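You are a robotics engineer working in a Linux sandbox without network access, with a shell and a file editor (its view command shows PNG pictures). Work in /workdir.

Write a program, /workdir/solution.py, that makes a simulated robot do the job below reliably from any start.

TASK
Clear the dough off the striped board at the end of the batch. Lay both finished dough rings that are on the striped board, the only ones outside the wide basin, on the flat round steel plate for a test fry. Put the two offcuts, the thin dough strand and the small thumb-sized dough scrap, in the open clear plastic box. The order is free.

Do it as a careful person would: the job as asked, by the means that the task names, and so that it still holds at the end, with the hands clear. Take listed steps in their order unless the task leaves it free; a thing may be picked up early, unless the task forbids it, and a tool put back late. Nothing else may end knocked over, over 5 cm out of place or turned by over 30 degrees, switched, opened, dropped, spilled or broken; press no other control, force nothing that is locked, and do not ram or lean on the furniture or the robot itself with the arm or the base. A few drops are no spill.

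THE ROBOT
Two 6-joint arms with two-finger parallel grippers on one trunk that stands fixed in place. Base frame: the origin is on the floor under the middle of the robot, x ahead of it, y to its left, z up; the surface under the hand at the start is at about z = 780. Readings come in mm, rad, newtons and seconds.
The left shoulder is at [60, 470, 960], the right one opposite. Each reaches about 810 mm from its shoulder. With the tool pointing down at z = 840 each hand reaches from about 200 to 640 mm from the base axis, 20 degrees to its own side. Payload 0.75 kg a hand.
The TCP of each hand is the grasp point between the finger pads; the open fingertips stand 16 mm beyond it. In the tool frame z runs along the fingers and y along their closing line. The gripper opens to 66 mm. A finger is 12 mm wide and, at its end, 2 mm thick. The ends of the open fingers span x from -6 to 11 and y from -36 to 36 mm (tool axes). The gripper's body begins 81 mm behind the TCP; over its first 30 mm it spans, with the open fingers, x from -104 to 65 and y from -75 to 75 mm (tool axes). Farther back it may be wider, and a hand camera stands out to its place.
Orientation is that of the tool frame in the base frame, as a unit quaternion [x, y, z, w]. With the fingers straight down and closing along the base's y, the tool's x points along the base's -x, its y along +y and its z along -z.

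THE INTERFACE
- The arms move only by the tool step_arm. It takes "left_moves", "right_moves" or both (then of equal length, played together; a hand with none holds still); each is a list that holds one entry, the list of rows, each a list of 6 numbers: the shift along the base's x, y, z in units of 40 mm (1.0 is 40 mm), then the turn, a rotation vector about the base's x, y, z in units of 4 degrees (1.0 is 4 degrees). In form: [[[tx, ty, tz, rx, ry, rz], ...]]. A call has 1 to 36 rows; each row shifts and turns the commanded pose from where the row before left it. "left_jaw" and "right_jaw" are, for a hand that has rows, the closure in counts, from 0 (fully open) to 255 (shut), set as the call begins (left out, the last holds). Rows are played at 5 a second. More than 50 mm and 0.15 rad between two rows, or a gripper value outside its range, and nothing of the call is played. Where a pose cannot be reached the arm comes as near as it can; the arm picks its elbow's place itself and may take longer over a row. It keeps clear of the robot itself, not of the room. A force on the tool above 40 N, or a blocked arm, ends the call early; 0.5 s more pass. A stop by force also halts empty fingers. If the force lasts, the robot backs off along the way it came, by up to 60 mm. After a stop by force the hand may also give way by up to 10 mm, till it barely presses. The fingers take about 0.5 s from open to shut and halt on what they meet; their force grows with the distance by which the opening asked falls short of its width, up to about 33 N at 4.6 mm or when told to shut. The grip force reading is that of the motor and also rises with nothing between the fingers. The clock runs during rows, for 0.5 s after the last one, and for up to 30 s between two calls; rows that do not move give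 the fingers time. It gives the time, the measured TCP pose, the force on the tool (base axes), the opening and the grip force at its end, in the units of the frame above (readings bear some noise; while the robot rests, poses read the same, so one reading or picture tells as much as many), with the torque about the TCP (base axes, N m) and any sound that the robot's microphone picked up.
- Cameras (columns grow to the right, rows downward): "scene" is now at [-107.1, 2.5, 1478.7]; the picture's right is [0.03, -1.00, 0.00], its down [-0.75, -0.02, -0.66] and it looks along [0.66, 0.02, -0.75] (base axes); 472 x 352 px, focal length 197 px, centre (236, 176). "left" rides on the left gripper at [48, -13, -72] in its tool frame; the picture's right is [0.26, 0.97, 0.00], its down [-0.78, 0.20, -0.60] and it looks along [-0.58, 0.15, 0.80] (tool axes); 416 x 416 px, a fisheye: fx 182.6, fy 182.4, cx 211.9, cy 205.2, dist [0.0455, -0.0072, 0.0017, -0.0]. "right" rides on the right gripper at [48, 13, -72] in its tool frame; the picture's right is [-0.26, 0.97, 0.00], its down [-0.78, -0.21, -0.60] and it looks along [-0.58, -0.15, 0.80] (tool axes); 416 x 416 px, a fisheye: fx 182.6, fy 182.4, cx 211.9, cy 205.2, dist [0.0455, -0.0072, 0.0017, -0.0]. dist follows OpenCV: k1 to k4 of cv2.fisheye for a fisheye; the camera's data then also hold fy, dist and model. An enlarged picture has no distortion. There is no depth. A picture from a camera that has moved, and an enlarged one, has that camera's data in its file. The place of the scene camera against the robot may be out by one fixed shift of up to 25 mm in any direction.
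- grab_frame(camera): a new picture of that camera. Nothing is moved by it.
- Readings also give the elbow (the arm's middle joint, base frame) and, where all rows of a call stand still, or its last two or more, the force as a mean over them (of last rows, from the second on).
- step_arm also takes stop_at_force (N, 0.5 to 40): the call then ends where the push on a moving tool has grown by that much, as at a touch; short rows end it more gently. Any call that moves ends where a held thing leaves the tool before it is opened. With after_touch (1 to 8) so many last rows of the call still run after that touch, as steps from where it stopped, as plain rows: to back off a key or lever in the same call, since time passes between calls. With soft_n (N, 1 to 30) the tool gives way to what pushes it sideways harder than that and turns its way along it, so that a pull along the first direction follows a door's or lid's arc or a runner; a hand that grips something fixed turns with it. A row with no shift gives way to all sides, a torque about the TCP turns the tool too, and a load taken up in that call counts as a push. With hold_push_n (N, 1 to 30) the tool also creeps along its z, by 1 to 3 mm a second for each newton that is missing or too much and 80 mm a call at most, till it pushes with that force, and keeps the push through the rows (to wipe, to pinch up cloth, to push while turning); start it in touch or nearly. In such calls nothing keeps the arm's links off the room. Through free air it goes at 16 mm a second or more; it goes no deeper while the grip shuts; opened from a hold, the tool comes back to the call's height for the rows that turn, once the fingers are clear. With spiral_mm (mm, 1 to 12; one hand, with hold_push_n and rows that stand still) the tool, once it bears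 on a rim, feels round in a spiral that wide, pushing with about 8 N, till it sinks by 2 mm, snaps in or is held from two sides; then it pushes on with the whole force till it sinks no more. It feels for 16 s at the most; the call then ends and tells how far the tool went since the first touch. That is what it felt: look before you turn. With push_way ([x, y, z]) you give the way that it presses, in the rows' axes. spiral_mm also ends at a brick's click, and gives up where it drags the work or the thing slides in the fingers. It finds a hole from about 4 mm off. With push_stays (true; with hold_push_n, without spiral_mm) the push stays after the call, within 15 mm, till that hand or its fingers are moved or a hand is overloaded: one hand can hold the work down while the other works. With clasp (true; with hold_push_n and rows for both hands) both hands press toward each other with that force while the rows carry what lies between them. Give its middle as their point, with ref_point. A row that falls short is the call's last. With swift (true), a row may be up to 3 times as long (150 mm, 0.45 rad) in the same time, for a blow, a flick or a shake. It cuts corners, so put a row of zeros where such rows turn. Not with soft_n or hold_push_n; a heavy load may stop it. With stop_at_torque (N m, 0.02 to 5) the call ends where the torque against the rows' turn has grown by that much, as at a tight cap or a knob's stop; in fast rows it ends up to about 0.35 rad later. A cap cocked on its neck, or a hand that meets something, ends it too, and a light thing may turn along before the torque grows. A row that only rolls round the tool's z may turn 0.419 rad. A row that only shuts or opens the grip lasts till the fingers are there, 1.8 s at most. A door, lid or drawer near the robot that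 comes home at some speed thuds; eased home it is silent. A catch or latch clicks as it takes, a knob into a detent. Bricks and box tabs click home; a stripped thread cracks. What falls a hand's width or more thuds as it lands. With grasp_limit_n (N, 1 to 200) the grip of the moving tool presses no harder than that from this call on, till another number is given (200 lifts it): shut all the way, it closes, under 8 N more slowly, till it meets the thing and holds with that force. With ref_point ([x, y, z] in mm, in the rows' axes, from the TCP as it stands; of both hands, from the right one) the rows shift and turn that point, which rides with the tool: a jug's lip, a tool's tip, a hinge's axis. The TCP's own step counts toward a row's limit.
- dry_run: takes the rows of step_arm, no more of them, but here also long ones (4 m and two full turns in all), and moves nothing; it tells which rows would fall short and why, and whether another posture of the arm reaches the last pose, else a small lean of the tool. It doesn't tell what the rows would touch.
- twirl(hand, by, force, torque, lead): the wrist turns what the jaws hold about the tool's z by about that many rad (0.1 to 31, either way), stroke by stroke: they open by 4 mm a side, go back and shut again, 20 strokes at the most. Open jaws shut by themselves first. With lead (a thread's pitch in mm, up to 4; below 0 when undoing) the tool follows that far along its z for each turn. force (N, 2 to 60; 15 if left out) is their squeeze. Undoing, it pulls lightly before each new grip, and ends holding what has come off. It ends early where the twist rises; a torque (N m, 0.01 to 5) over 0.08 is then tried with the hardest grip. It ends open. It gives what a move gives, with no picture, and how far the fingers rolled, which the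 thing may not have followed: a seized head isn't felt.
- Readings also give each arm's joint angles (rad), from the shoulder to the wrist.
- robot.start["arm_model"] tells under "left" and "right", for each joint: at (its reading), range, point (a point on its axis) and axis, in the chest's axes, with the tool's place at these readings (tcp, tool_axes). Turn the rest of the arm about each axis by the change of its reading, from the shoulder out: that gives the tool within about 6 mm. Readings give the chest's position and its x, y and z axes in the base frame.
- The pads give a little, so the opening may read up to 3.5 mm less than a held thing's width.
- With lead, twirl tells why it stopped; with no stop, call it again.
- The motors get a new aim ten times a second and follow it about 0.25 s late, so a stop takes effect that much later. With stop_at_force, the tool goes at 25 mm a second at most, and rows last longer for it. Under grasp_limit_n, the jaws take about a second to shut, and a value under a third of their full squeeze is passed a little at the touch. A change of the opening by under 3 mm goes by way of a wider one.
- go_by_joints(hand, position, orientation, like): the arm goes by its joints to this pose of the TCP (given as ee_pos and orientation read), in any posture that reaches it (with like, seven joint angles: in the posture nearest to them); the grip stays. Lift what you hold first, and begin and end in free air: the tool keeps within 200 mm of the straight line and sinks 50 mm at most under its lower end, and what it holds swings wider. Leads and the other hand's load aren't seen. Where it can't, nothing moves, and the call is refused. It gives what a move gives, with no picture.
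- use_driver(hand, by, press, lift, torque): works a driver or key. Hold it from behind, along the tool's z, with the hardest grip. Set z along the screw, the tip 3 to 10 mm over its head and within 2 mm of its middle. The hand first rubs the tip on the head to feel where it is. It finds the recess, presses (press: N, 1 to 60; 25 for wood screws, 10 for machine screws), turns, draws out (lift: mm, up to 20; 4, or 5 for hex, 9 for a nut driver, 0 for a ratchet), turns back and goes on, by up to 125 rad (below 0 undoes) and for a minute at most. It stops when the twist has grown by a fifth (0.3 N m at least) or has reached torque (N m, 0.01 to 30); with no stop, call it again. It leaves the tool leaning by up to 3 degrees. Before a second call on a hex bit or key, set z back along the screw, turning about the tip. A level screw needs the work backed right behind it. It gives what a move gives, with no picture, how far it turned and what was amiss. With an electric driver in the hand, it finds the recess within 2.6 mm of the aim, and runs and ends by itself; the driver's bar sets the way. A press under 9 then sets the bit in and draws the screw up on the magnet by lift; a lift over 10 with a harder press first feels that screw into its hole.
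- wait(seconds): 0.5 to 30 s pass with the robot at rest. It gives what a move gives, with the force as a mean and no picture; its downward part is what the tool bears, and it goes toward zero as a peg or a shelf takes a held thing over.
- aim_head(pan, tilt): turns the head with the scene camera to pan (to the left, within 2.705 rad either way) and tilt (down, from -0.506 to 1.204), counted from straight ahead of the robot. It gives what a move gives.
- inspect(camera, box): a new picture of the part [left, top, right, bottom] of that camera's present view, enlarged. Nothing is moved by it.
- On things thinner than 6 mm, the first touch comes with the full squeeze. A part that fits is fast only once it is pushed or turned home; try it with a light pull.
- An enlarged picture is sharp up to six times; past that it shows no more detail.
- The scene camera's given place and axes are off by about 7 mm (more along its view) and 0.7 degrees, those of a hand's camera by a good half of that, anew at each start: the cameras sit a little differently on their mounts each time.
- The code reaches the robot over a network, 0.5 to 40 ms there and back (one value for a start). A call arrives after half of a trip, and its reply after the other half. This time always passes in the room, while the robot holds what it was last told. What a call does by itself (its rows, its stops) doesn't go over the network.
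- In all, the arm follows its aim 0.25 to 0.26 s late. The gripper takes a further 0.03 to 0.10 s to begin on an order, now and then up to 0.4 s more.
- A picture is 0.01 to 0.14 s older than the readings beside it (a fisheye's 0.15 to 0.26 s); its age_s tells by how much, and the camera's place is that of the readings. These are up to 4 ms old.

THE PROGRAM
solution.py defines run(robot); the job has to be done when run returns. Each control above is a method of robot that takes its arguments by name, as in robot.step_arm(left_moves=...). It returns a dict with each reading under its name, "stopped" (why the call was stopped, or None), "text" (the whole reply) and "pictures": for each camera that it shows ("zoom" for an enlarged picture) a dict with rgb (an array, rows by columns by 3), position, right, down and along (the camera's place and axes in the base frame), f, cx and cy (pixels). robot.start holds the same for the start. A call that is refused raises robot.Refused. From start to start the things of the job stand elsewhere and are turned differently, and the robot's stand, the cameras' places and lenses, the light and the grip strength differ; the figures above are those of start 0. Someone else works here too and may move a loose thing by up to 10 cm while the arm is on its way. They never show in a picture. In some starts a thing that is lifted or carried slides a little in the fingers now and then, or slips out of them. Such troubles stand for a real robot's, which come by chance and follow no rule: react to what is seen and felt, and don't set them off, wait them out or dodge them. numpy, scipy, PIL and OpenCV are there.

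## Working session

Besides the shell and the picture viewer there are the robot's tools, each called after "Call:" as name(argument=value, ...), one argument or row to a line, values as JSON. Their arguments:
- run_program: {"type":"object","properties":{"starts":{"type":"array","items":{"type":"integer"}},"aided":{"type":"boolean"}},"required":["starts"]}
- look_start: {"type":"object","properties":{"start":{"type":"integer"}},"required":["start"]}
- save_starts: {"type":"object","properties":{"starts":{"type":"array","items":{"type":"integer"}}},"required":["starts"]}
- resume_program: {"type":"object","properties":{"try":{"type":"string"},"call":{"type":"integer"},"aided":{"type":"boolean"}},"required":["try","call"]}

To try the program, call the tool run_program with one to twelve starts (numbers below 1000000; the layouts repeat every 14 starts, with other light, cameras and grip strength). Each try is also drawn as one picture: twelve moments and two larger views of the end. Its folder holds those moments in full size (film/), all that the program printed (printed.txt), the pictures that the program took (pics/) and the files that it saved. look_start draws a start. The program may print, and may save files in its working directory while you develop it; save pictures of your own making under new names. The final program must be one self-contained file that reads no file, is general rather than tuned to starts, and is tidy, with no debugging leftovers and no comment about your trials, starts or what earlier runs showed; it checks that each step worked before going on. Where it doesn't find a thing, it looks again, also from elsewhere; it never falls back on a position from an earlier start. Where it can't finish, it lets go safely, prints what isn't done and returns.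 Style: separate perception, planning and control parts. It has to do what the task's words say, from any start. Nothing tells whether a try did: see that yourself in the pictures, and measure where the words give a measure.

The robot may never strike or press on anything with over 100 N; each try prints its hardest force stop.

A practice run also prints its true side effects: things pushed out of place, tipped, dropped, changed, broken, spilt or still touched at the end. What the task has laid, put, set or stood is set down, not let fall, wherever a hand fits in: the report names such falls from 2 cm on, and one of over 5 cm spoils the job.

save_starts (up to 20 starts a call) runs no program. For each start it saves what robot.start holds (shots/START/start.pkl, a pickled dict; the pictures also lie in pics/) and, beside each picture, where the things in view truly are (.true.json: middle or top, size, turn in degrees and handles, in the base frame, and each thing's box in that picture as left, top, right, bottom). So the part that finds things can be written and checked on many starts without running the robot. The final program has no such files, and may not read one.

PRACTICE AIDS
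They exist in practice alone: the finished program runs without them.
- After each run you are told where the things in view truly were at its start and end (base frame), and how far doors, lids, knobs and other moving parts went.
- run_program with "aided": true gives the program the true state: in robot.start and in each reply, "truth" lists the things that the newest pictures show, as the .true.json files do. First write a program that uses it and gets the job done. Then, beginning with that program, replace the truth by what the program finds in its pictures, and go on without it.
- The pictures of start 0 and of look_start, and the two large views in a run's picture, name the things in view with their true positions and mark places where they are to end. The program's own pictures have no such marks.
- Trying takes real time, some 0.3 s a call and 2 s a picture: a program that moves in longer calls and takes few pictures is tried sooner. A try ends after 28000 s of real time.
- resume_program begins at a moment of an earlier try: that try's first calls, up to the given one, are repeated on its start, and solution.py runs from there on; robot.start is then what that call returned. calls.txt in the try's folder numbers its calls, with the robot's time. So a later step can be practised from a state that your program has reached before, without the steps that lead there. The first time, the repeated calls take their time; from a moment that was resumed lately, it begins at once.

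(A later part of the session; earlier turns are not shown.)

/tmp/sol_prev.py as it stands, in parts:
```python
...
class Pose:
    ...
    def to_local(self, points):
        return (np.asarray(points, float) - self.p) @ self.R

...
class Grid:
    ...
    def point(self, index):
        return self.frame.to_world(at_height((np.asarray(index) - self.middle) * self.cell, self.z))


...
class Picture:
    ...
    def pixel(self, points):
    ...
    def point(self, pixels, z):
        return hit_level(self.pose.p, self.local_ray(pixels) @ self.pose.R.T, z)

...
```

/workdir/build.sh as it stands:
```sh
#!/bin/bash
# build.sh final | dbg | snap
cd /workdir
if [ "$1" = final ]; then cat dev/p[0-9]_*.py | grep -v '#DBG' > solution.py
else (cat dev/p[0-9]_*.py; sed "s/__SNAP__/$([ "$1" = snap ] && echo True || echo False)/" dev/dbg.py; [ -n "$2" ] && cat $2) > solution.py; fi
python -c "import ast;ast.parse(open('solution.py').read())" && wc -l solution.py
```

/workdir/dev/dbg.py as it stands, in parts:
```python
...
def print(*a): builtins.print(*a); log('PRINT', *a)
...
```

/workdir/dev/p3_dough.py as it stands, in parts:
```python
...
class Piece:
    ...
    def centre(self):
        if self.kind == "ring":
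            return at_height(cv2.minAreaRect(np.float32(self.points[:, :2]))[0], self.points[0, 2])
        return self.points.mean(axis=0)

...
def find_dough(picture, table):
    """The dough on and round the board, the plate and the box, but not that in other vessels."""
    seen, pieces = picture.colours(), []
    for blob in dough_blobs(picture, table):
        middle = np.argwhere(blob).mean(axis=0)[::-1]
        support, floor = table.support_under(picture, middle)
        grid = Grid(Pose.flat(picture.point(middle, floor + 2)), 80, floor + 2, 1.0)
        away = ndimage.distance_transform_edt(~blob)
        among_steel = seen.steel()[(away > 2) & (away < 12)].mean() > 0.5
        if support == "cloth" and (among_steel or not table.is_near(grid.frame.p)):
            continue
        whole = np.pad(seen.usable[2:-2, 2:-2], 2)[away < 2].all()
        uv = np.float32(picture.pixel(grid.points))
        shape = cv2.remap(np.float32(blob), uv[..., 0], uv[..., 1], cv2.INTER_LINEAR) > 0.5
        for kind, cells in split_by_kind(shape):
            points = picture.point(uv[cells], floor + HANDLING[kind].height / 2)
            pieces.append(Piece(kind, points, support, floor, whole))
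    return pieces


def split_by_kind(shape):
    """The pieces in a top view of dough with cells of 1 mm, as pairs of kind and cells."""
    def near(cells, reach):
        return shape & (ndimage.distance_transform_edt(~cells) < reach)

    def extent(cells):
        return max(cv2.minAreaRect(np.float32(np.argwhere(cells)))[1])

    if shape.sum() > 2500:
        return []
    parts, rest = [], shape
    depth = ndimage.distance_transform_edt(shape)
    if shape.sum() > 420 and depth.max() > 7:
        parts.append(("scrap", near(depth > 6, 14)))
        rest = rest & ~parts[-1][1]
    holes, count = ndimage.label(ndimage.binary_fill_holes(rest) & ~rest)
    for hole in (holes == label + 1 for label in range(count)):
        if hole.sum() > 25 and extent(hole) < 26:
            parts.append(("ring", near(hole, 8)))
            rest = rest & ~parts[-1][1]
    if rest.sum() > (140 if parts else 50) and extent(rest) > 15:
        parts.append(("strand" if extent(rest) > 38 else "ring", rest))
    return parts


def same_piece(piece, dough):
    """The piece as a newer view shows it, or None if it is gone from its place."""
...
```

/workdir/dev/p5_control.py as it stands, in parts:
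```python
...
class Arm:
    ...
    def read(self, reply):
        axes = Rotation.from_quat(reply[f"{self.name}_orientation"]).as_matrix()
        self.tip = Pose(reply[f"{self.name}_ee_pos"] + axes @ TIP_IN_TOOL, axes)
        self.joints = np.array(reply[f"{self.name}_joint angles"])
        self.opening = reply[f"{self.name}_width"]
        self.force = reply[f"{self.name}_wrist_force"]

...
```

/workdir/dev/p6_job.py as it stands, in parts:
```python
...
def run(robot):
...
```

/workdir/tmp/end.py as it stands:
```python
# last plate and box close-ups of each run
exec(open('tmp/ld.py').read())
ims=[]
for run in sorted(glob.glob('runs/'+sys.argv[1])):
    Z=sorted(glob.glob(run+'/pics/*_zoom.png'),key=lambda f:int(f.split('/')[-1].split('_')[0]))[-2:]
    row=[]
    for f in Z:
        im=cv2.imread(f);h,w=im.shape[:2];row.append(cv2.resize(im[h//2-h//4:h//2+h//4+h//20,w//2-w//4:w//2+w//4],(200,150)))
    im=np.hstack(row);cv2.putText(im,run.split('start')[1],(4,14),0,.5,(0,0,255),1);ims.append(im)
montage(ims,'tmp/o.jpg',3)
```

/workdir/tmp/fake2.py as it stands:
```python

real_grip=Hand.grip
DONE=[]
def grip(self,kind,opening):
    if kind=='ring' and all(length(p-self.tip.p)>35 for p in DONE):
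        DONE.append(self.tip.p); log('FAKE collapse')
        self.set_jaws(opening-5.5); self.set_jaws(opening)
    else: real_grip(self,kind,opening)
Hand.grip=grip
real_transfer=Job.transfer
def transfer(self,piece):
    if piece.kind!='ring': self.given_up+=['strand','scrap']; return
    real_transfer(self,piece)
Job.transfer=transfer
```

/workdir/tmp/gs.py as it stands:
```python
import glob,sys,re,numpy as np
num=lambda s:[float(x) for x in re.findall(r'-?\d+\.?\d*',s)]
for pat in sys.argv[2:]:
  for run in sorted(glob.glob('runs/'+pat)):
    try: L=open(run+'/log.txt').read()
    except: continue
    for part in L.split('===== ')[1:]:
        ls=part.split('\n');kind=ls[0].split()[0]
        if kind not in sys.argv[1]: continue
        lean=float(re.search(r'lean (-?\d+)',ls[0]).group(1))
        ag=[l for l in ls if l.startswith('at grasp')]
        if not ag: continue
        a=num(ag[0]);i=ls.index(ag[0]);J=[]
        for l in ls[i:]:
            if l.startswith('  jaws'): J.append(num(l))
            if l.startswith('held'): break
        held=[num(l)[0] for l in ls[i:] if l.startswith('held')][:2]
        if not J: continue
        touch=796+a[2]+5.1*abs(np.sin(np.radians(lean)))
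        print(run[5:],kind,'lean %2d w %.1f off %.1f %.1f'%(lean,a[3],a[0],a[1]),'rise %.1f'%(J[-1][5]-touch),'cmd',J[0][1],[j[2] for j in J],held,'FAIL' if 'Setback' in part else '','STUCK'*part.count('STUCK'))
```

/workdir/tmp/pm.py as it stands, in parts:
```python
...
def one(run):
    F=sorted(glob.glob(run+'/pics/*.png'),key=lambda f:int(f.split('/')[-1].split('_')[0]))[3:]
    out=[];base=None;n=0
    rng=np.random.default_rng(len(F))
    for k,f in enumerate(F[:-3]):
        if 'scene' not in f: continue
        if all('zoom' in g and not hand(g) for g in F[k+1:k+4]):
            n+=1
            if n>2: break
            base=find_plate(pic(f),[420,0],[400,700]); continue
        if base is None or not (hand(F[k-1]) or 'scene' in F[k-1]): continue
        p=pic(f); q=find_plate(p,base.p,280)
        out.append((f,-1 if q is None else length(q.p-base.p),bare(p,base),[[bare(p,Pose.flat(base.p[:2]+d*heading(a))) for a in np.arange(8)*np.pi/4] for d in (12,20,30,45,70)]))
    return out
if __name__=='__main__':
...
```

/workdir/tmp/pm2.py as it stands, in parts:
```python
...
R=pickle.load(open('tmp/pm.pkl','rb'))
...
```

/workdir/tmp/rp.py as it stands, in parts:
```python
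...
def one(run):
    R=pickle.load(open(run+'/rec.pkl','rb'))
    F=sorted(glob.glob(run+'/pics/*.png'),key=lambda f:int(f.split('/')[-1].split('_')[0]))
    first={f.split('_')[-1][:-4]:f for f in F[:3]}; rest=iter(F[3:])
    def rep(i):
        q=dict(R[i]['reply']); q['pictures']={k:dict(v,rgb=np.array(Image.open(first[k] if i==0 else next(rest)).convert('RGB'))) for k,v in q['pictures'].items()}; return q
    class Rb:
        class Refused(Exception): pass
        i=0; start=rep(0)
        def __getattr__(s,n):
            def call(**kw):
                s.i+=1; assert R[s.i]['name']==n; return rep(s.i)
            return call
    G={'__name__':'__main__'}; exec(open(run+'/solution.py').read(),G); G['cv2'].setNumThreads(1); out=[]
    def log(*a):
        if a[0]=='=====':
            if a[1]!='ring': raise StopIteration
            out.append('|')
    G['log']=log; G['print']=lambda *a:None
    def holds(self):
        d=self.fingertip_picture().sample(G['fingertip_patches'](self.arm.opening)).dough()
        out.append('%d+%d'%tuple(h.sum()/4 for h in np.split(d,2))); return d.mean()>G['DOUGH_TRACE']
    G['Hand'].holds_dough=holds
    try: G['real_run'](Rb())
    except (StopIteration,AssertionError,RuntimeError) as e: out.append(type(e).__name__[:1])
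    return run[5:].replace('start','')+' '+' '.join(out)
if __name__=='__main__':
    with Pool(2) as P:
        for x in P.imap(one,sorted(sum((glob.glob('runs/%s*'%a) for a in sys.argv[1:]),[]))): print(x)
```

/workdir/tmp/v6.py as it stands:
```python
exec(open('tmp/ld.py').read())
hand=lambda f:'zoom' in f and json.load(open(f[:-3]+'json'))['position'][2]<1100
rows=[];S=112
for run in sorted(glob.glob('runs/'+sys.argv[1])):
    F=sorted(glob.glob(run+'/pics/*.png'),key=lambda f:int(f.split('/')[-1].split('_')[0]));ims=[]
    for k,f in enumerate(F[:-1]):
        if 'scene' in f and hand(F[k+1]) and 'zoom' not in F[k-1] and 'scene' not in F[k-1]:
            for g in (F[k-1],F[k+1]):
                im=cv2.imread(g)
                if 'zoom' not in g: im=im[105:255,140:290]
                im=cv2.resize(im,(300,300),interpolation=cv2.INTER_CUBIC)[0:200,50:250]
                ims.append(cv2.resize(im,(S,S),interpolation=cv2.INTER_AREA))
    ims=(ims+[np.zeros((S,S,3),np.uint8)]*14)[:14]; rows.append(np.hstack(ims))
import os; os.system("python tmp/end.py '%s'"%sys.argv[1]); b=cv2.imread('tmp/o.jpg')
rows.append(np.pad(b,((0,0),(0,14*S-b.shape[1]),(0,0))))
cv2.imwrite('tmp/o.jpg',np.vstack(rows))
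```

View /workdir/tmp/o.jpg

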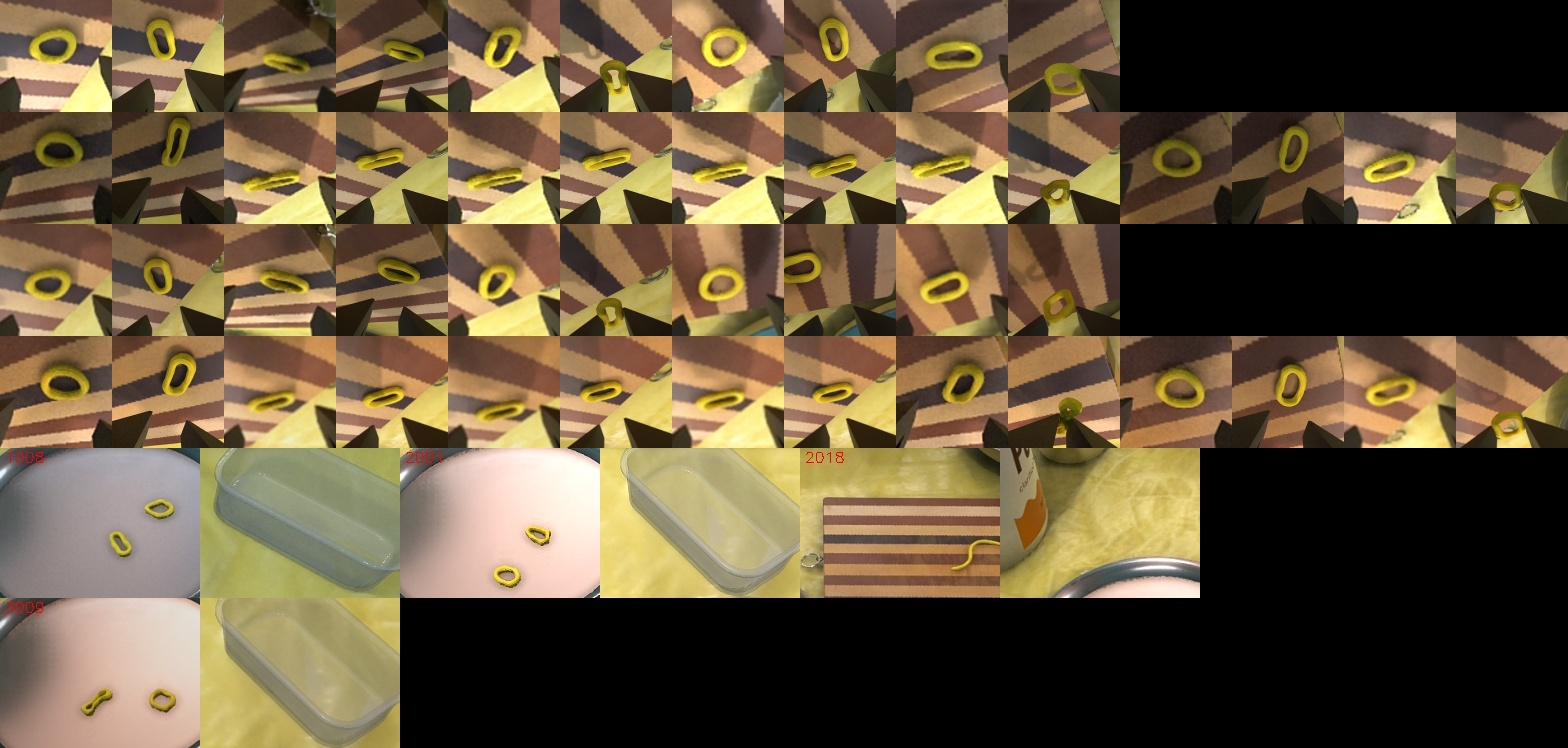

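```bash
cd /workdir && for s in 2001 3009 1008 2018; do echo "#### $s"; grep -E '^=====|^at grasp|touch|sink' runs/081_start$s/log.txt | cut -c1-130 | awk '/^=====/{print; next} /^at grasp/{print "   ", p; print "   ", $0; next} {p=$0}' | head -15; done; sed -n '/^===== /,$p' runs/081_start3009/log.txt | awk '/^=====/{n++} n==2' | cut -c1-150 | head -50
```

```text
#### 2001
===== ring left [562.1  27.5 796. ] yaw -51 lean 30 w 22.3
      touch 0.3 4.2
    at grasp [ 0.3 -0.6  0.2] width 22.3
===== ring right [561.6  27.4 796. ] yaw 55 lean 41 w 31.1
      touch -1.2 4.1
    at grasp [-1.1 -0.3 -1.2] width 27.0
===== ring right [561.6  27.6 796. ] yaw 55 lean 37 w 30.9
      touch 0.3 4.0
    at grasp [-0.2 -1.6  0.3] width 27.0
===== ring right [561.   27.8 796. ] yaw 55 lean 37 w 31.0
      touch 0.4 4.2
    at grasp [ 0.9 -0.3  0.4] width 27.4
===== ring right [561.3  27.9 796. ] yaw 55 lean 37 w 31.2
      touch 2.0 5.9
    at grasp [2.1 1.8 2. ] width 30.7
#### 3009
===== ring left [540.8  29.3 796. ] yaw -43 lean 25 w 21.5
      touch 0.9 5.8
    at grasp [ 0.2 -0.6  0.8] width 21.3
===== ring right [540.9  31.5 796. ] yaw 46 lean 37 w 24.8
      touch 0.5 4.3
    at grasp [-0.3  0.7  0.4] width 24.1
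===== ring right [540.9  31.7 796. ] yaw 46 lean 37 w 24.8
      touch 0.6 5.8
    at grasp [0.3 1.2 0.6] width 23.2
===== ring right [541.4  32.5 796. ] yaw 46 lean 37 w 25.6
      touch 0.7 5.5
    at grasp [-2.6 -1.5  0.7] width 23.9
===== ring left [540.6  34.8 796. ] yaw -42 lean 32 w 15.2
      touch 0.8 5.0
    at grasp [ 0.4 -0.6  0.8] width 15.6
#### 1008
===== ring right [554.1 -41.4 796. ] yaw 31 lean 26 w 23.0
      touch -0.3 5.7
    at grasp [-0.2 -0.  -0.4] width 23.1
===== ring left [553.2 -40.5 796. ] yaw -56 lean 42 w 25.8
      touch 0.6 4.9
    at grasp [-0.2 -1.3  0.5] width 23.0
===== ring right [552.1 -42.  796. ] yaw 61 lean 28 w 19.4
      touch 0.5 4.0
    at grasp [-0.3  0.8  0.4] width 19.9
===== ring right [470.8 -41.9 796. ] yaw 66 lean 22 w 23.1
      touch 0.6 5.5
    at grasp [ 0.7 -0.   0.5] width 22.9
===== ring right [472.5 -43.4 796. ] yaw -14 lean 22 w 25.8
      touch 0.6 4.5
    at grasp [0.3 0.4 0.6] width 26.7
#### 2018
===== ring right [553.8 -45.2 796. ] yaw 41 lean 25 w 22.5
      touch 0.2 4.8
    at grasp [0.1 0.7 0.2] width 22.6
===== ring left [551.6 -43.9 796. ] yaw -46 lean 41 w 24.2
      touch 0.3 5.0
    at grasp [0.2 0.1 0.3] width 22.9
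===== ring right [552.5 -43.1 796. ] yaw 71 lean 32 w 20.3
      touch 0.4 5.7
    at grasp [0.9 1.  0.4] width 20.8
===== ring right [475.5 -45.9 796. ] yaw 96 lean 23 w 22.6
      touch 0.4 5.6
    at grasp [-1.2 -0.7  0.5] width 24.4
===== ring right [490.5 -57.8 796. ] yaw 84 lean 23 w 24.8
      touch 0.5 3.6
    at grasp [2.5 0.6 0.5] width 25.9
===== ring right [540.9  31.5 796. ] yaw 46 lean 37 w 24.8
  mv r 27 [543.9  34.6 914.1] err [  3.2   1.2 -11.3] [-1.   0.8  0.3] sl [ 1.1 -0.5] F [-21.5, -22.1, -1.4] w 42.0
  pic 51 ['right'] 
  share 0.97 154
locate [528.2  52.4 899.7] shift [-18.8  16.6  -3.1] twist [0.  0.8 0.7] level -0.1
  mv r 5 [562.7  18.  853.1] err [ -3.8  -3.6 -12.7] [-0.9  0.9  0.4] sl [1.1 0.5] F [9.9, 11.0, 3.4] w 42.0
  pic 53 ['right'] 
  share 0.95 167
locate [540.6  32.5 839.6] shift [-18.3  18.1  -0.8] twist [0.3 0.7 0.7] level 0.3
seen [1.2 0.9 0. ] width 27.1 407
  mv r 2 [563.4  17.4 825.9] err [ 1.4  3.6 12. ] [ 1.  -0.7 -0.2] sl [ 1.1 -0.5] F [-15.9, -15.7, 3.8] w 44.1
  pic 55 ['right'] 
  share 0.94 149
locate [546.4  39.  835.9] shift [-18.3  18.   -2. ] twist [0.2 0.8 0.7] level 0.1
seen [-0.1  0.3  0. ] width 26.9 400
  mv r 2 [563.3  17.8 817.1] err [-1.7 -1.7 -3.1] [-0.3 -0.  -0.1] sl [1.1 0.5] F [5.3, 5.2, 5.0] w 44.1
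  pic 57 ['right'] 
  share 0.92 137
locate [544.3  35.4 814.9] shift [-17.3  19.3   0.9] twist [0.4 0.5 0.7] level -0.1
seen [-7.3 -6.   0. ] width 24.5 443
  mv r 1 [555.   10.6 814.1] err [ 2.   0.1 -5.1] [-0.5  0.4  0.1] sl [-1.1  0.5] F [17.5, 18.3, -6.7] w 41.8
  pic 59 ['right'] 
  share 0.88 138
locate [539.1  29.2 807.6] shift [-17.9  18.5  -1.4] twist [0.5 0.6 0.8] level 0.1
seen [-1.8 -1.5  0. ] width 23.7 441
  mv r 1 [553.9   9.9 816.5] err [-1.5  0.7  1.8] [0.2 0.1 0.2] sl [-1.1  0.5] F [21.9, 20.4, -5.6] w 40.6
  pic 61 ['right'] 
  share 0.93 151
locate [534.4  28.8 816.7] shift [-18.   18.2  -1.6] twist [0.4 0.7 0.8] level 0.2
seen [0.4 1.  0. ] width 24.1 429
  pic 62 ['scene'] 
  board score 0.79
board again [-5.2 -0.2  0. ] 1.80756434945636
  mv r 3 [554.4  11.2 806.6] err [0.4 1.3 7.5] [ 0.5 -0.3  0.1] sl [ 1.1 -0.5] F [-17.0, -15.7, 4.6] w 40.6
  mv r 1 [554.8  12.5 812.1] err [1.4 1.5 2.4] [ 0.4 -0.3 -0. ] sl [ 1.1 -0.3] F [0.1, 1.7, 4.7] w 40.6
  touch 13.8 2.4
  mv r 1 [556.2  14.  812.5] err [-1.3 -0.9 -1.8] [0. 0. 0.] sl [ 1.1 -0.1] F [2.5, 4.4, 4.6] w 40.6
  touch 10.0 0.6
  mv r 1 [554.9  13.1 808.7] err [-0.5 -1.  -0.9] [0. 0. 0.] sl [1.1 0.1] F [-1.1, -0.6, 4.4] w 40.6
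  touch 7.1 0.0
  mv r 1 [554.4  12.1 805.8] err [-0.  -0.4 -0.3] [-0.1  0.1 -0. ] sl [1.1 0.2] F [2.3, 2.0, 4.9] w 40.6
  touch 4.8 0.0
  mv r 1 [554.4  11.7 803.4] err [-0.9 -0.5 -0.6] [-0.   0.1  0. ] sl [1.1 0.4] F [1.3, 1.5, 5.0] w 40.6
  touch 2.2 0.0
  mv r 1 [553.5  11.2 800.8] err [ 0.  -0.3  0.4] [0. 0. 0.] sl [1.1 0.5] F [3.4, 3.9, 6.1] w 40.6
  touch 0.6 0.4
  mv r 1 [553.5  10.9 799.2] err [0.4 0.3 1.9] [ 0.1 -0.2 -0. ] sl [1.1 0.5] F [-0.1, -1.2, 7.1] w 40.6
  touch 0.5 2.3
  mv r 1 [553.8  11.2 799.2] err [0.4 0.7 1.9] [ 0.2 -0.1  0.1] sl [1.1 0.5] F [-11.8, -11.7, 8.0] w 40.6
  touch 0.5 4.3
```

```bash
cd /workdir && grep -n "same_piece" dev/*.py; cat > tmp/ka.py <<'E'
# areas/depths of blobs as split_by_kind sees them, by replay
import sys,glob,pickle,os,numpy as np
s=open('tmp/rp.py').read()
i=s.index("    def log(*a):"); j=s.index("    try: G['real_run']")
s=s[:i]+'''    cur=['survey']
    def log(*a):
        if a[0]=='=====': cur[0]=a[1]
    G['log']=log; G['print']=lambda *a:None
    sp=G['split_by_kind']; fd=G['find_dough']; st={}
    def split(shape):
        r=sp(shape); st.setdefault('l',[]).append((int(shape.sum()),float(G['ndimage'].distance_transform_edt(shape).max()),len(r))); return r
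    def find(picture,table):
        st['l']=[]; P=fd(picture,table); it=iter(P)
        for a,d,n in st['l']:
            for _ in range(n):
                p=next(it)
                if n==1 and p.support=='board' and p.whole: out.append((run[5:],picture.fisheye is not None,p.kind,a,d,float(table.board.frame.to_local(p.centre)[0]*np.sign(table.board.frame.R[1,0]))))
        return P
    G['split_by_kind']=split; G['find_dough']=find
'''+s[j:]
s=s.replace("as e: out.append(type(e).__name__[:1])",": pass").replace("return run[5:].replace('start','')+' '+' '.join(out)","return out")
s=s[:s.index("if __name__")]
exec(s)
if __name__=='__main__':
    runs=[r for r in sorted(sum((glob.glob('runs/%s*'%a) for a in sys.argv[1:]),[])) if os.path.exists(r+'/rec.pkl')]
    with Pool(2) as P: R=sum(P.map(one,runs,1),[])
    pickle.dump(R,open('tmp/ka.pkl','wb'))
    np.set_printoptions(precision=1,suppress=True)
    for hand in (False,True):
        for name,sel in (('ring',lambda y:y>60),('scrap',lambda y:y<-95)):
            A=np.array([r[3:5] for r in R if r[1]==hand and sel(r[5])])
            print('hand' if hand else 'head',name,len(A),'area',np.percentile(A[:,0],[0,1,5,50,95,99,100]),'depth',np.percentile(A[:,1],[0,1,5,50,95,99,100]))
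    print([(r[0],r[1],r[3],round(r[4],1)) for r in R if r[2]=='scrap' and r[5]>60][:40])
E
timeout 570 python tmp/ka.py 081 080 074 062
```

```text
dev/p3_dough.py:137:def same_piece(piece, dough):
dev/p6_job.py:135:            seen = same_piece(piece, find_dough(picture, self.table))
head ring 178 area [222.  232.7 262.2 295.  358.5 395.7 407. ] depth [3.  3.  3.  3.6 5.8 7.4 8.5]
head scrap 132 area [704.  711.3 713.  741.5 768.3 776.4 777. ] depth [12.1 12.2 12.7 13.4 13.9 13.9 13.9]
hand ring 249 area [ 90.  156.2 273.  333.  437.2 469.5 488. ] depth [ 2.8  2.8  3.   3.6  8.6  9.8 10.3]
hand scrap 95 area [ 614.   630.   642.5  695.   996.5 1101.4 1311. ] depth [10.2 10.4 10.8 12.  13.4 14.4 14.9]
[('074_start2013', True, 438, 8.6), ('074_start2013', True, 468, 8.9), ('074_start2013', True, 470, 8.6), ('081_start1008', True, 450, 9.2), ('081_start1008', True, 488, 10.3), ('081_start2001', True, 425, 7.2), ('081_start2001', True, 436, 7.2), ('081_start2001', True, 426, 7.2), ('081_start2001', True, 435, 7.6), ('081_start2001', True, 421, 7.6), ('081_start2001', True, 426, 7.2), ('081_start2001', True, 425, 7.3), ('081_start2018', True, 471, 10.3), ('081_start2018', True, 469, 10.3), ('081_start3009', True, 443, 8.6), ('081_start3009', True, 443, 8.6), ('081_start3009', True, 429, 8.6), ('081_start3009', True, 440, 8.9), ('081_start3009', True, 449, 9.2), ('081_start3009', True, 423, 9.2), ('081_start3009', True, 450, 9.2), ('081_start3009', True, 450, 9.2)]
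```

```bash
cd /workdir && sed -e "s/if n==1 and p.support=='board' and p.whole: out.append((run\[5:\],/if p.support=='box' and p.kind=='scrap': out.append((run[5:]+' '+cur[0],/" tmp/ka.py | sed '/^    for hand in (False,True):/,$d' > tmp/kb.py && cat >> tmp/kb.py <<'E'
    for hand in (False,True): print(hand,sorted((r[3],round(r[4],1),r[0][9:]) for r in R if r[1]==hand)[:14])
E
timeout 575 python tmp/kb.py 080 062 058 053
```

```text
False [(424, 9.0, '2015 scrap'), (472, 10.0, '1008 scrap'), (485, 10.8, '1005 scrap'), (540, 8.9, '2001 scrap'), (544, 9.0, '1015 scrap'), (558, 11.0, '2007 scrap'), (562, 11.0, '2007 scrap'), (573, 9.4, '1016 scrap'), (573, 11.4, '1010 scrap'), (600, 9.8, '3008 scrap'), (610, 10.2, '312 scrap'), (615, 9.8, '2011 scrap'), (623, 10.0, '2010 scrap'), (628, 10.0, '1006 scrap')]
True [(531, 9.8, '3010 scrap'), (545, 8.9, '2001 scrap'), (564, 10.6, '2015 scrap'), (571, 10.4, '1005 scrap'), (573, 9.2, '1016 scrap'), (577, 9.0, '1009 scrap'), (582, 9.2, '1015 scrap'), (582, 9.9, '1006 scrap'), (584, 11.4, '1008 scrap'), (591, 9.4, '3008 scrap'), (601, 11.7, '1010 scrap'), (605, 9.8, '2010 scrap'), (617, 10.2, '2013 scrap'), (648, 10.0, '312 scrap')]
```

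```bash
cd /workdir && python - <<'E'
def sub(f,a,b):
    s=open(f).read(); assert s.count(a)==1,(f,a,s.count(a)); open(f,'w').write(s.replace(a,b))
f='dev/p3_dough.py'
sub(f,'split_by_kind(shape):\n            points','split_by_kind(shape, in_box=support == "box"):\n            points')
sub(f,'''def split_by_kind(shape):
    """The pieces in a top view of dough with cells of 1 mm, as pairs of kind and cells."""
''','''def split_by_kind(shape, in_box):
    """The pieces in a top view of dough with cells of 1 mm, as pairs of kind and cells.
    Through the box's plastic, less of the scrap shows."""
''')
sub(f,'shape.sum() > 420 and','shape.sum() > (420 if in_box else 550) and')
sub(f,'''def same_piece(piece, dough):
    """The piece as a newer view shows it, or None if it is gone from its place."""
''','''def same_piece(piece, picture, table):
    """The piece as a newer picture shows it at its height, or None if it is gone from its place."""
    dough = [replace(piece, points=picture.point(picture.pixel(other.points), piece.centre[2]))
             for other in find_dough(picture, table)]
''')
sub('dev/p6_job.py','same_piece(piece, find_dough(picture, self.table))','same_piece(piece, picture, self.table)')
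E
./build.sh dbg tmp/fake2.py
```

```text
1639 solution.py
```

Call:
run_program(
  starts=[1008,2001,2018,3009],
  aided=true,
)

```text
start 1008: the program ran to its end; ended at 202 s after 188 calls; force stops 0; side effects: none; picture: runs/082_start1008/film.png
truly, at the start (base frame, mm): steel plate top [400.0, 120.0, 784.0], turned -90.0 degrees; dough strand middle [541.0, -190.0, 798.0]; food box middle [318.0, -309.0, 810.0], turned 50.0 degrees; dough scrap middle [498.0, -271.0, 804.0]; steel plate middle [400.0, 120.0, 792.0], turned -90.0 degrees; striped board middle [540.0, -157.0, 788.0], turned -90.0 degrees; pail lid middle [601.0, 369.0, 1048.0], turned -90.0 degrees; white pail middle [601.0, 369.0, 916.0], turned -90.0 degrees
truly, at the end (base frame, mm): dough ring middle [392.0, 144.0, 786.0]; steel plate top [400.0, 120.0, 784.0], turned -90.0 degrees; dough ring middle [389.0, 87.0, 786.0]; dough strand middle [539.0, -190.0, 798.0]; food box middle [318.0, -309.0, 810.0], turned 50.0 degrees; dough scrap middle [497.0, -272.0, 804.0]; pail handle middle [536.0, 452.0, 982.0], turned to -0.0 degrees (shut 0.0, open 200.0); pail lid middle [601.0, 369.0, 1048.0], turned -90.0 degrees; bottle cap middle [340.0, 650.0, 1028.0], turned -90.0 degrees; white pail middle [601.0, 369.0, 916.0], turned -90.0 degrees; steel plate middle [400.0, 120.0, 792.0], turned -90.0 degrees; green water bottle middle [340.0, 650.0, 907.0], turned -90.0 degrees
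truly, parts that move: pail handle turns from 0 (shut) to 200 (open) degrees: -0 at the start, -0 to -0 on the way, -0 at the end; hanging ring turns from -1 (shut) to 100 (open) degrees: -0.4 at the start, -0.4 to -0.4 on the way, -0.4 at the end
Setback: the ring was not picked up
Setback: the ring was not picked up
Not done: a dough strand is not seen at the box.
Not done: a dough scrap is not seen at the box.

start 2001: the program ran to its end; ended at 203 s after 186 calls; force stops 0; side effects: none; picture: runs/082_start2001/film.png
truly, at the start (base frame, mm): steel plate top [400.0, 170.0, 784.0], turned -90.0 degrees; dough strand middle [541.0, -140.0, 798.0]; food box middle [319.0, -135.0, 810.0], turned -143.0 degrees; dough scrap middle [498.0, -221.0, 804.0]; steel plate middle [400.0, 170.0, 792.0], turned -90.0 degrees; striped board middle [540.0, -107.0, 788.0], turned -90.0 degrees; pail lid middle [600.0, 420.0, 1048.0], turned -90.0 degrees; pail handle middle [536.0, 502.0, 982.0], turned to -0.0 degrees (shut 0.0, open 200.0); white pail middle [600.0, 420.0, 916.0], turned -90.0 degrees
truly, at the end (base frame, mm): dough ring middle [384.0, 140.0, 786.0]; steel plate top [400.0, 170.0, 784.0], turned -90.0 degrees; dough ring middle [385.0, 197.0, 786.0]; food box middle [319.0, -135.0, 810.0], turned -143.0 degrees; dough scrap middle [497.0, -219.0, 804.0]; pail lid middle [600.0, 420.0, 1048.0], turned -90.0 degrees; steel plate middle [400.0, 170.0, 792.0], turned -90.0 degrees; bottle cap middle [340.0, 700.0, 1028.0], turned -90.0 degrees; white pail middle [600.0, 420.0, 916.0], turned -90.0 degrees; lid middle [400.0, -570.0, 798.0], turned -90.0 degrees; green water bottle middle [340.0, 700.0, 907.0], turned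 -90.0 degrees
truly, parts that move: pail handle turns from 0 (shut) to 200 (open) degrees: -0 at the start, -0 to -0 on the way, -0 at the end; hanging ring turns from -1 (shut) to 100 (open) degrees: -0.4 at the start, -0.4 to -0.4 on the way, -0.4 at the end
Setback: the ring was not picked up
Setback: the ring was not picked up
Not done: a dough strand is not seen at the box.
Not done: a dough scrap is not seen at the box.

start 2018: the program ran to its end; ended at 208 s after 185 calls; force stops 0; side effects: none; picture: runs/082_start2018/film.png
truly, at the start (base frame, mm): steel plate top [400.0, 120.0, 784.0], turned -90.0 degrees; dough strand middle [541.0, -190.0, 798.0]; food box middle [327.0, -130.0, 810.0], turned -96.0 degrees; dough scrap middle [498.0, -271.0, 804.0]; steel plate middle [400.0, 120.0, 792.0], turned -90.0 degrees; striped board middle [540.0, -157.0, 788.0], turned -90.0 degrees; pail lid middle [600.0, 370.0, 1048.0], turned -90.0 degrees; pail handle middle [536.0, 452.0, 982.0], turned to -0.0 degrees (shut 0.0, open 200.0)
truly, at the end (base frame, mm): dough ring middle [396.0, 138.0, 786.0]; steel plate top [399.0, 119.0, 784.0], turned -90.0 degrees; dough ring middle [380.0, 91.0, 786.0]; dough strand middle [540.0, -190.0, 798.0]; food box middle [327.0, -130.0, 810.0], turned -96.0 degrees; dough scrap middle [498.0, -271.0, 804.0]; pail handle middle [536.0, 452.0, 982.0], turned to -0.0 degrees (shut 0.0, open 200.0); pail lid middle [600.0, 370.0, 1048.0], turned -90.0 degrees; bottle cap middle [340.0, 650.0, 1028.0], turned -90.0 degrees; white pail middle [600.0, 370.0, 916.0], turned -90.0 degrees; steel plate middle [399.0, 119.0, 792.0], turned -90.0 degrees; green water bottle middle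 [340.0, 650.0, 907.0], turned -90.0 degrees
truly, parts that move: pail handle turns from 0 (shut) to 200 (open) degrees: -0 at the start, -0 to -0 on the way, -0 at the end; hanging ring turns from -1 (shut) to 100 (open) degrees: -0.4 at the start, -0.4 to -0.4 on the way, -0.4 at the end
Setback: the ring was not picked up
Setback: the ring was not picked up
Not done: a dough strand is not seen at the box.
Not done: a dough scrap is not seen at the box.

start 3009: the program ran to its end; ended at 207 s after 188 calls; force stops 0; side effects: none; picture: runs/082_start3009/film.png
truly, at the start (base frame, mm): steel plate top [400.0, 170.0, 784.0], turned -90.0 degrees; dough ring middle [480.0, 10.0, 798.0]; dough strand middle [541.0, -140.0, 798.0]; food box middle [319.0, -135.0, 810.0], turned -143.0 degrees; dough scrap middle [498.0, -221.0, 804.0]; steel plate middle [400.0, 170.0, 792.0], turned -90.0 degrees; pail lid middle [600.0, 420.0, 1048.0], turned -90.0 degrees; white pail middle [600.0, 420.0, 916.0], turned -90.0 degrees; pail handle middle [536.0, 502.0, 982.0], turned to -0.0 degrees (shut 0.0, open 200.0); striped board middle [540.0, -107.0, 788.0], turned -90.0 degrees; small steel dish middle [774.0, 300.0, 869.0], turned -90.0 degrees; small steel tin lid middle [773.0, 305.0, 846.0], turned -90.0 degrees; small steel tin middle [773.0, 305.0, 815.0], turned -90.0 degrees
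truly, at the end (base frame, mm): steel plate top [400.0, 170.0, 784.0], turned -90.0 degrees; dough ring middle [338.0, 171.0, 786.0]; dough strand middle [541.0, -140.0, 798.0]; food box middle [319.0, -135.0, 810.0], turned -143.0 degrees; dough scrap middle [498.0, -221.0, 804.0]; pail handle middle [536.0, 502.0, 982.0], turned to -0.0 degrees (shut 0.0, open 200.0); pail lid middle [600.0, 420.0, 1048.0], turned -90.0 degrees; steel plate middle [400.0, 170.0, 792.0], turned -90.0 degrees; bottle cap middle [340.0, 700.0, 1028.0], turned -90.0 degrees; white pail middle [600.0, 420.0, 916.0], turned -90.0 degrees; lid middle [400.0, -570.0, 798.0], turned -90.0 degrees
truly, parts that move: pail handle turns from 0 (shut) to 200 (open) degrees: -0 at the start, -0 to -0 on the way, -0 at the end; hanging ring turns from -1 (shut) to 100 (open) degrees: -0.4 at the start, -0.4 to -0.4 on the way, -0.4 at the end
Setback: the ring was not picked up
Setback: the ring was not picked up
Not done: a dough strand is not seen at the box.
Not done: a dough scrap is not seen at the box.
```

```bash
cd /workdir && python tmp/gs.py ring '082*' | grep -v FAIL | cut -c1-135 | sed 's/082_start//; s/ ring//'; python tmp/v6.py '082*'; ./build.sh final; awk 'length>108' solution.py; grep -n -E '[^.]log\(|snap\(|DBG|truth' solution.py
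```

```text
1008 lean 41 w 26.2 off 1.4 2.4 rise -0.0 cmd 26.3 [26.2, 22.6, 19.0] [96.75, 94.25]  
1008 lean 22 w 26.7 off 0.2 0.5 rise 1.9 cmd 26.6 [26.2, 22.3, 18.7] [126.0, 125.0]  
2001 lean 41 w 21.5 off 0.4 2.3 rise -0.2 cmd 22.9 [23.1, 18.9, 15.3] [127.5, 129.0]  
2001 lean 20 w 22.3 off 0.6 -0.5 rise 0.1 cmd 23.5 [23.7, 19.9, 16.0] [67.25, 67.25]  
2018 lean 43 w 26.1 off -2.2 3.9 rise 0.0 cmd 26.2 [25.9, 23.0, 18.2] [96.75, 97.0]  
2018 lean 24 w 25.2 off -0.8 -0.1 rise 0.1 cmd 25.6 [25.9, 22.1, 18.0] [135.0, 132.75]  
3009 lean 37 w 27.6 off 1.9 1.0 rise -0.2 cmd 27.3 [27.3, 21.5, 18.3] [124.5, 124.0]  
3009 lean 27 w 26.9 off 1.7 -0.4 rise -0.1 cmd 26.8 [26.7, 23.2, 19.1] [130.0, 130.25]  
1557 solution.py
```

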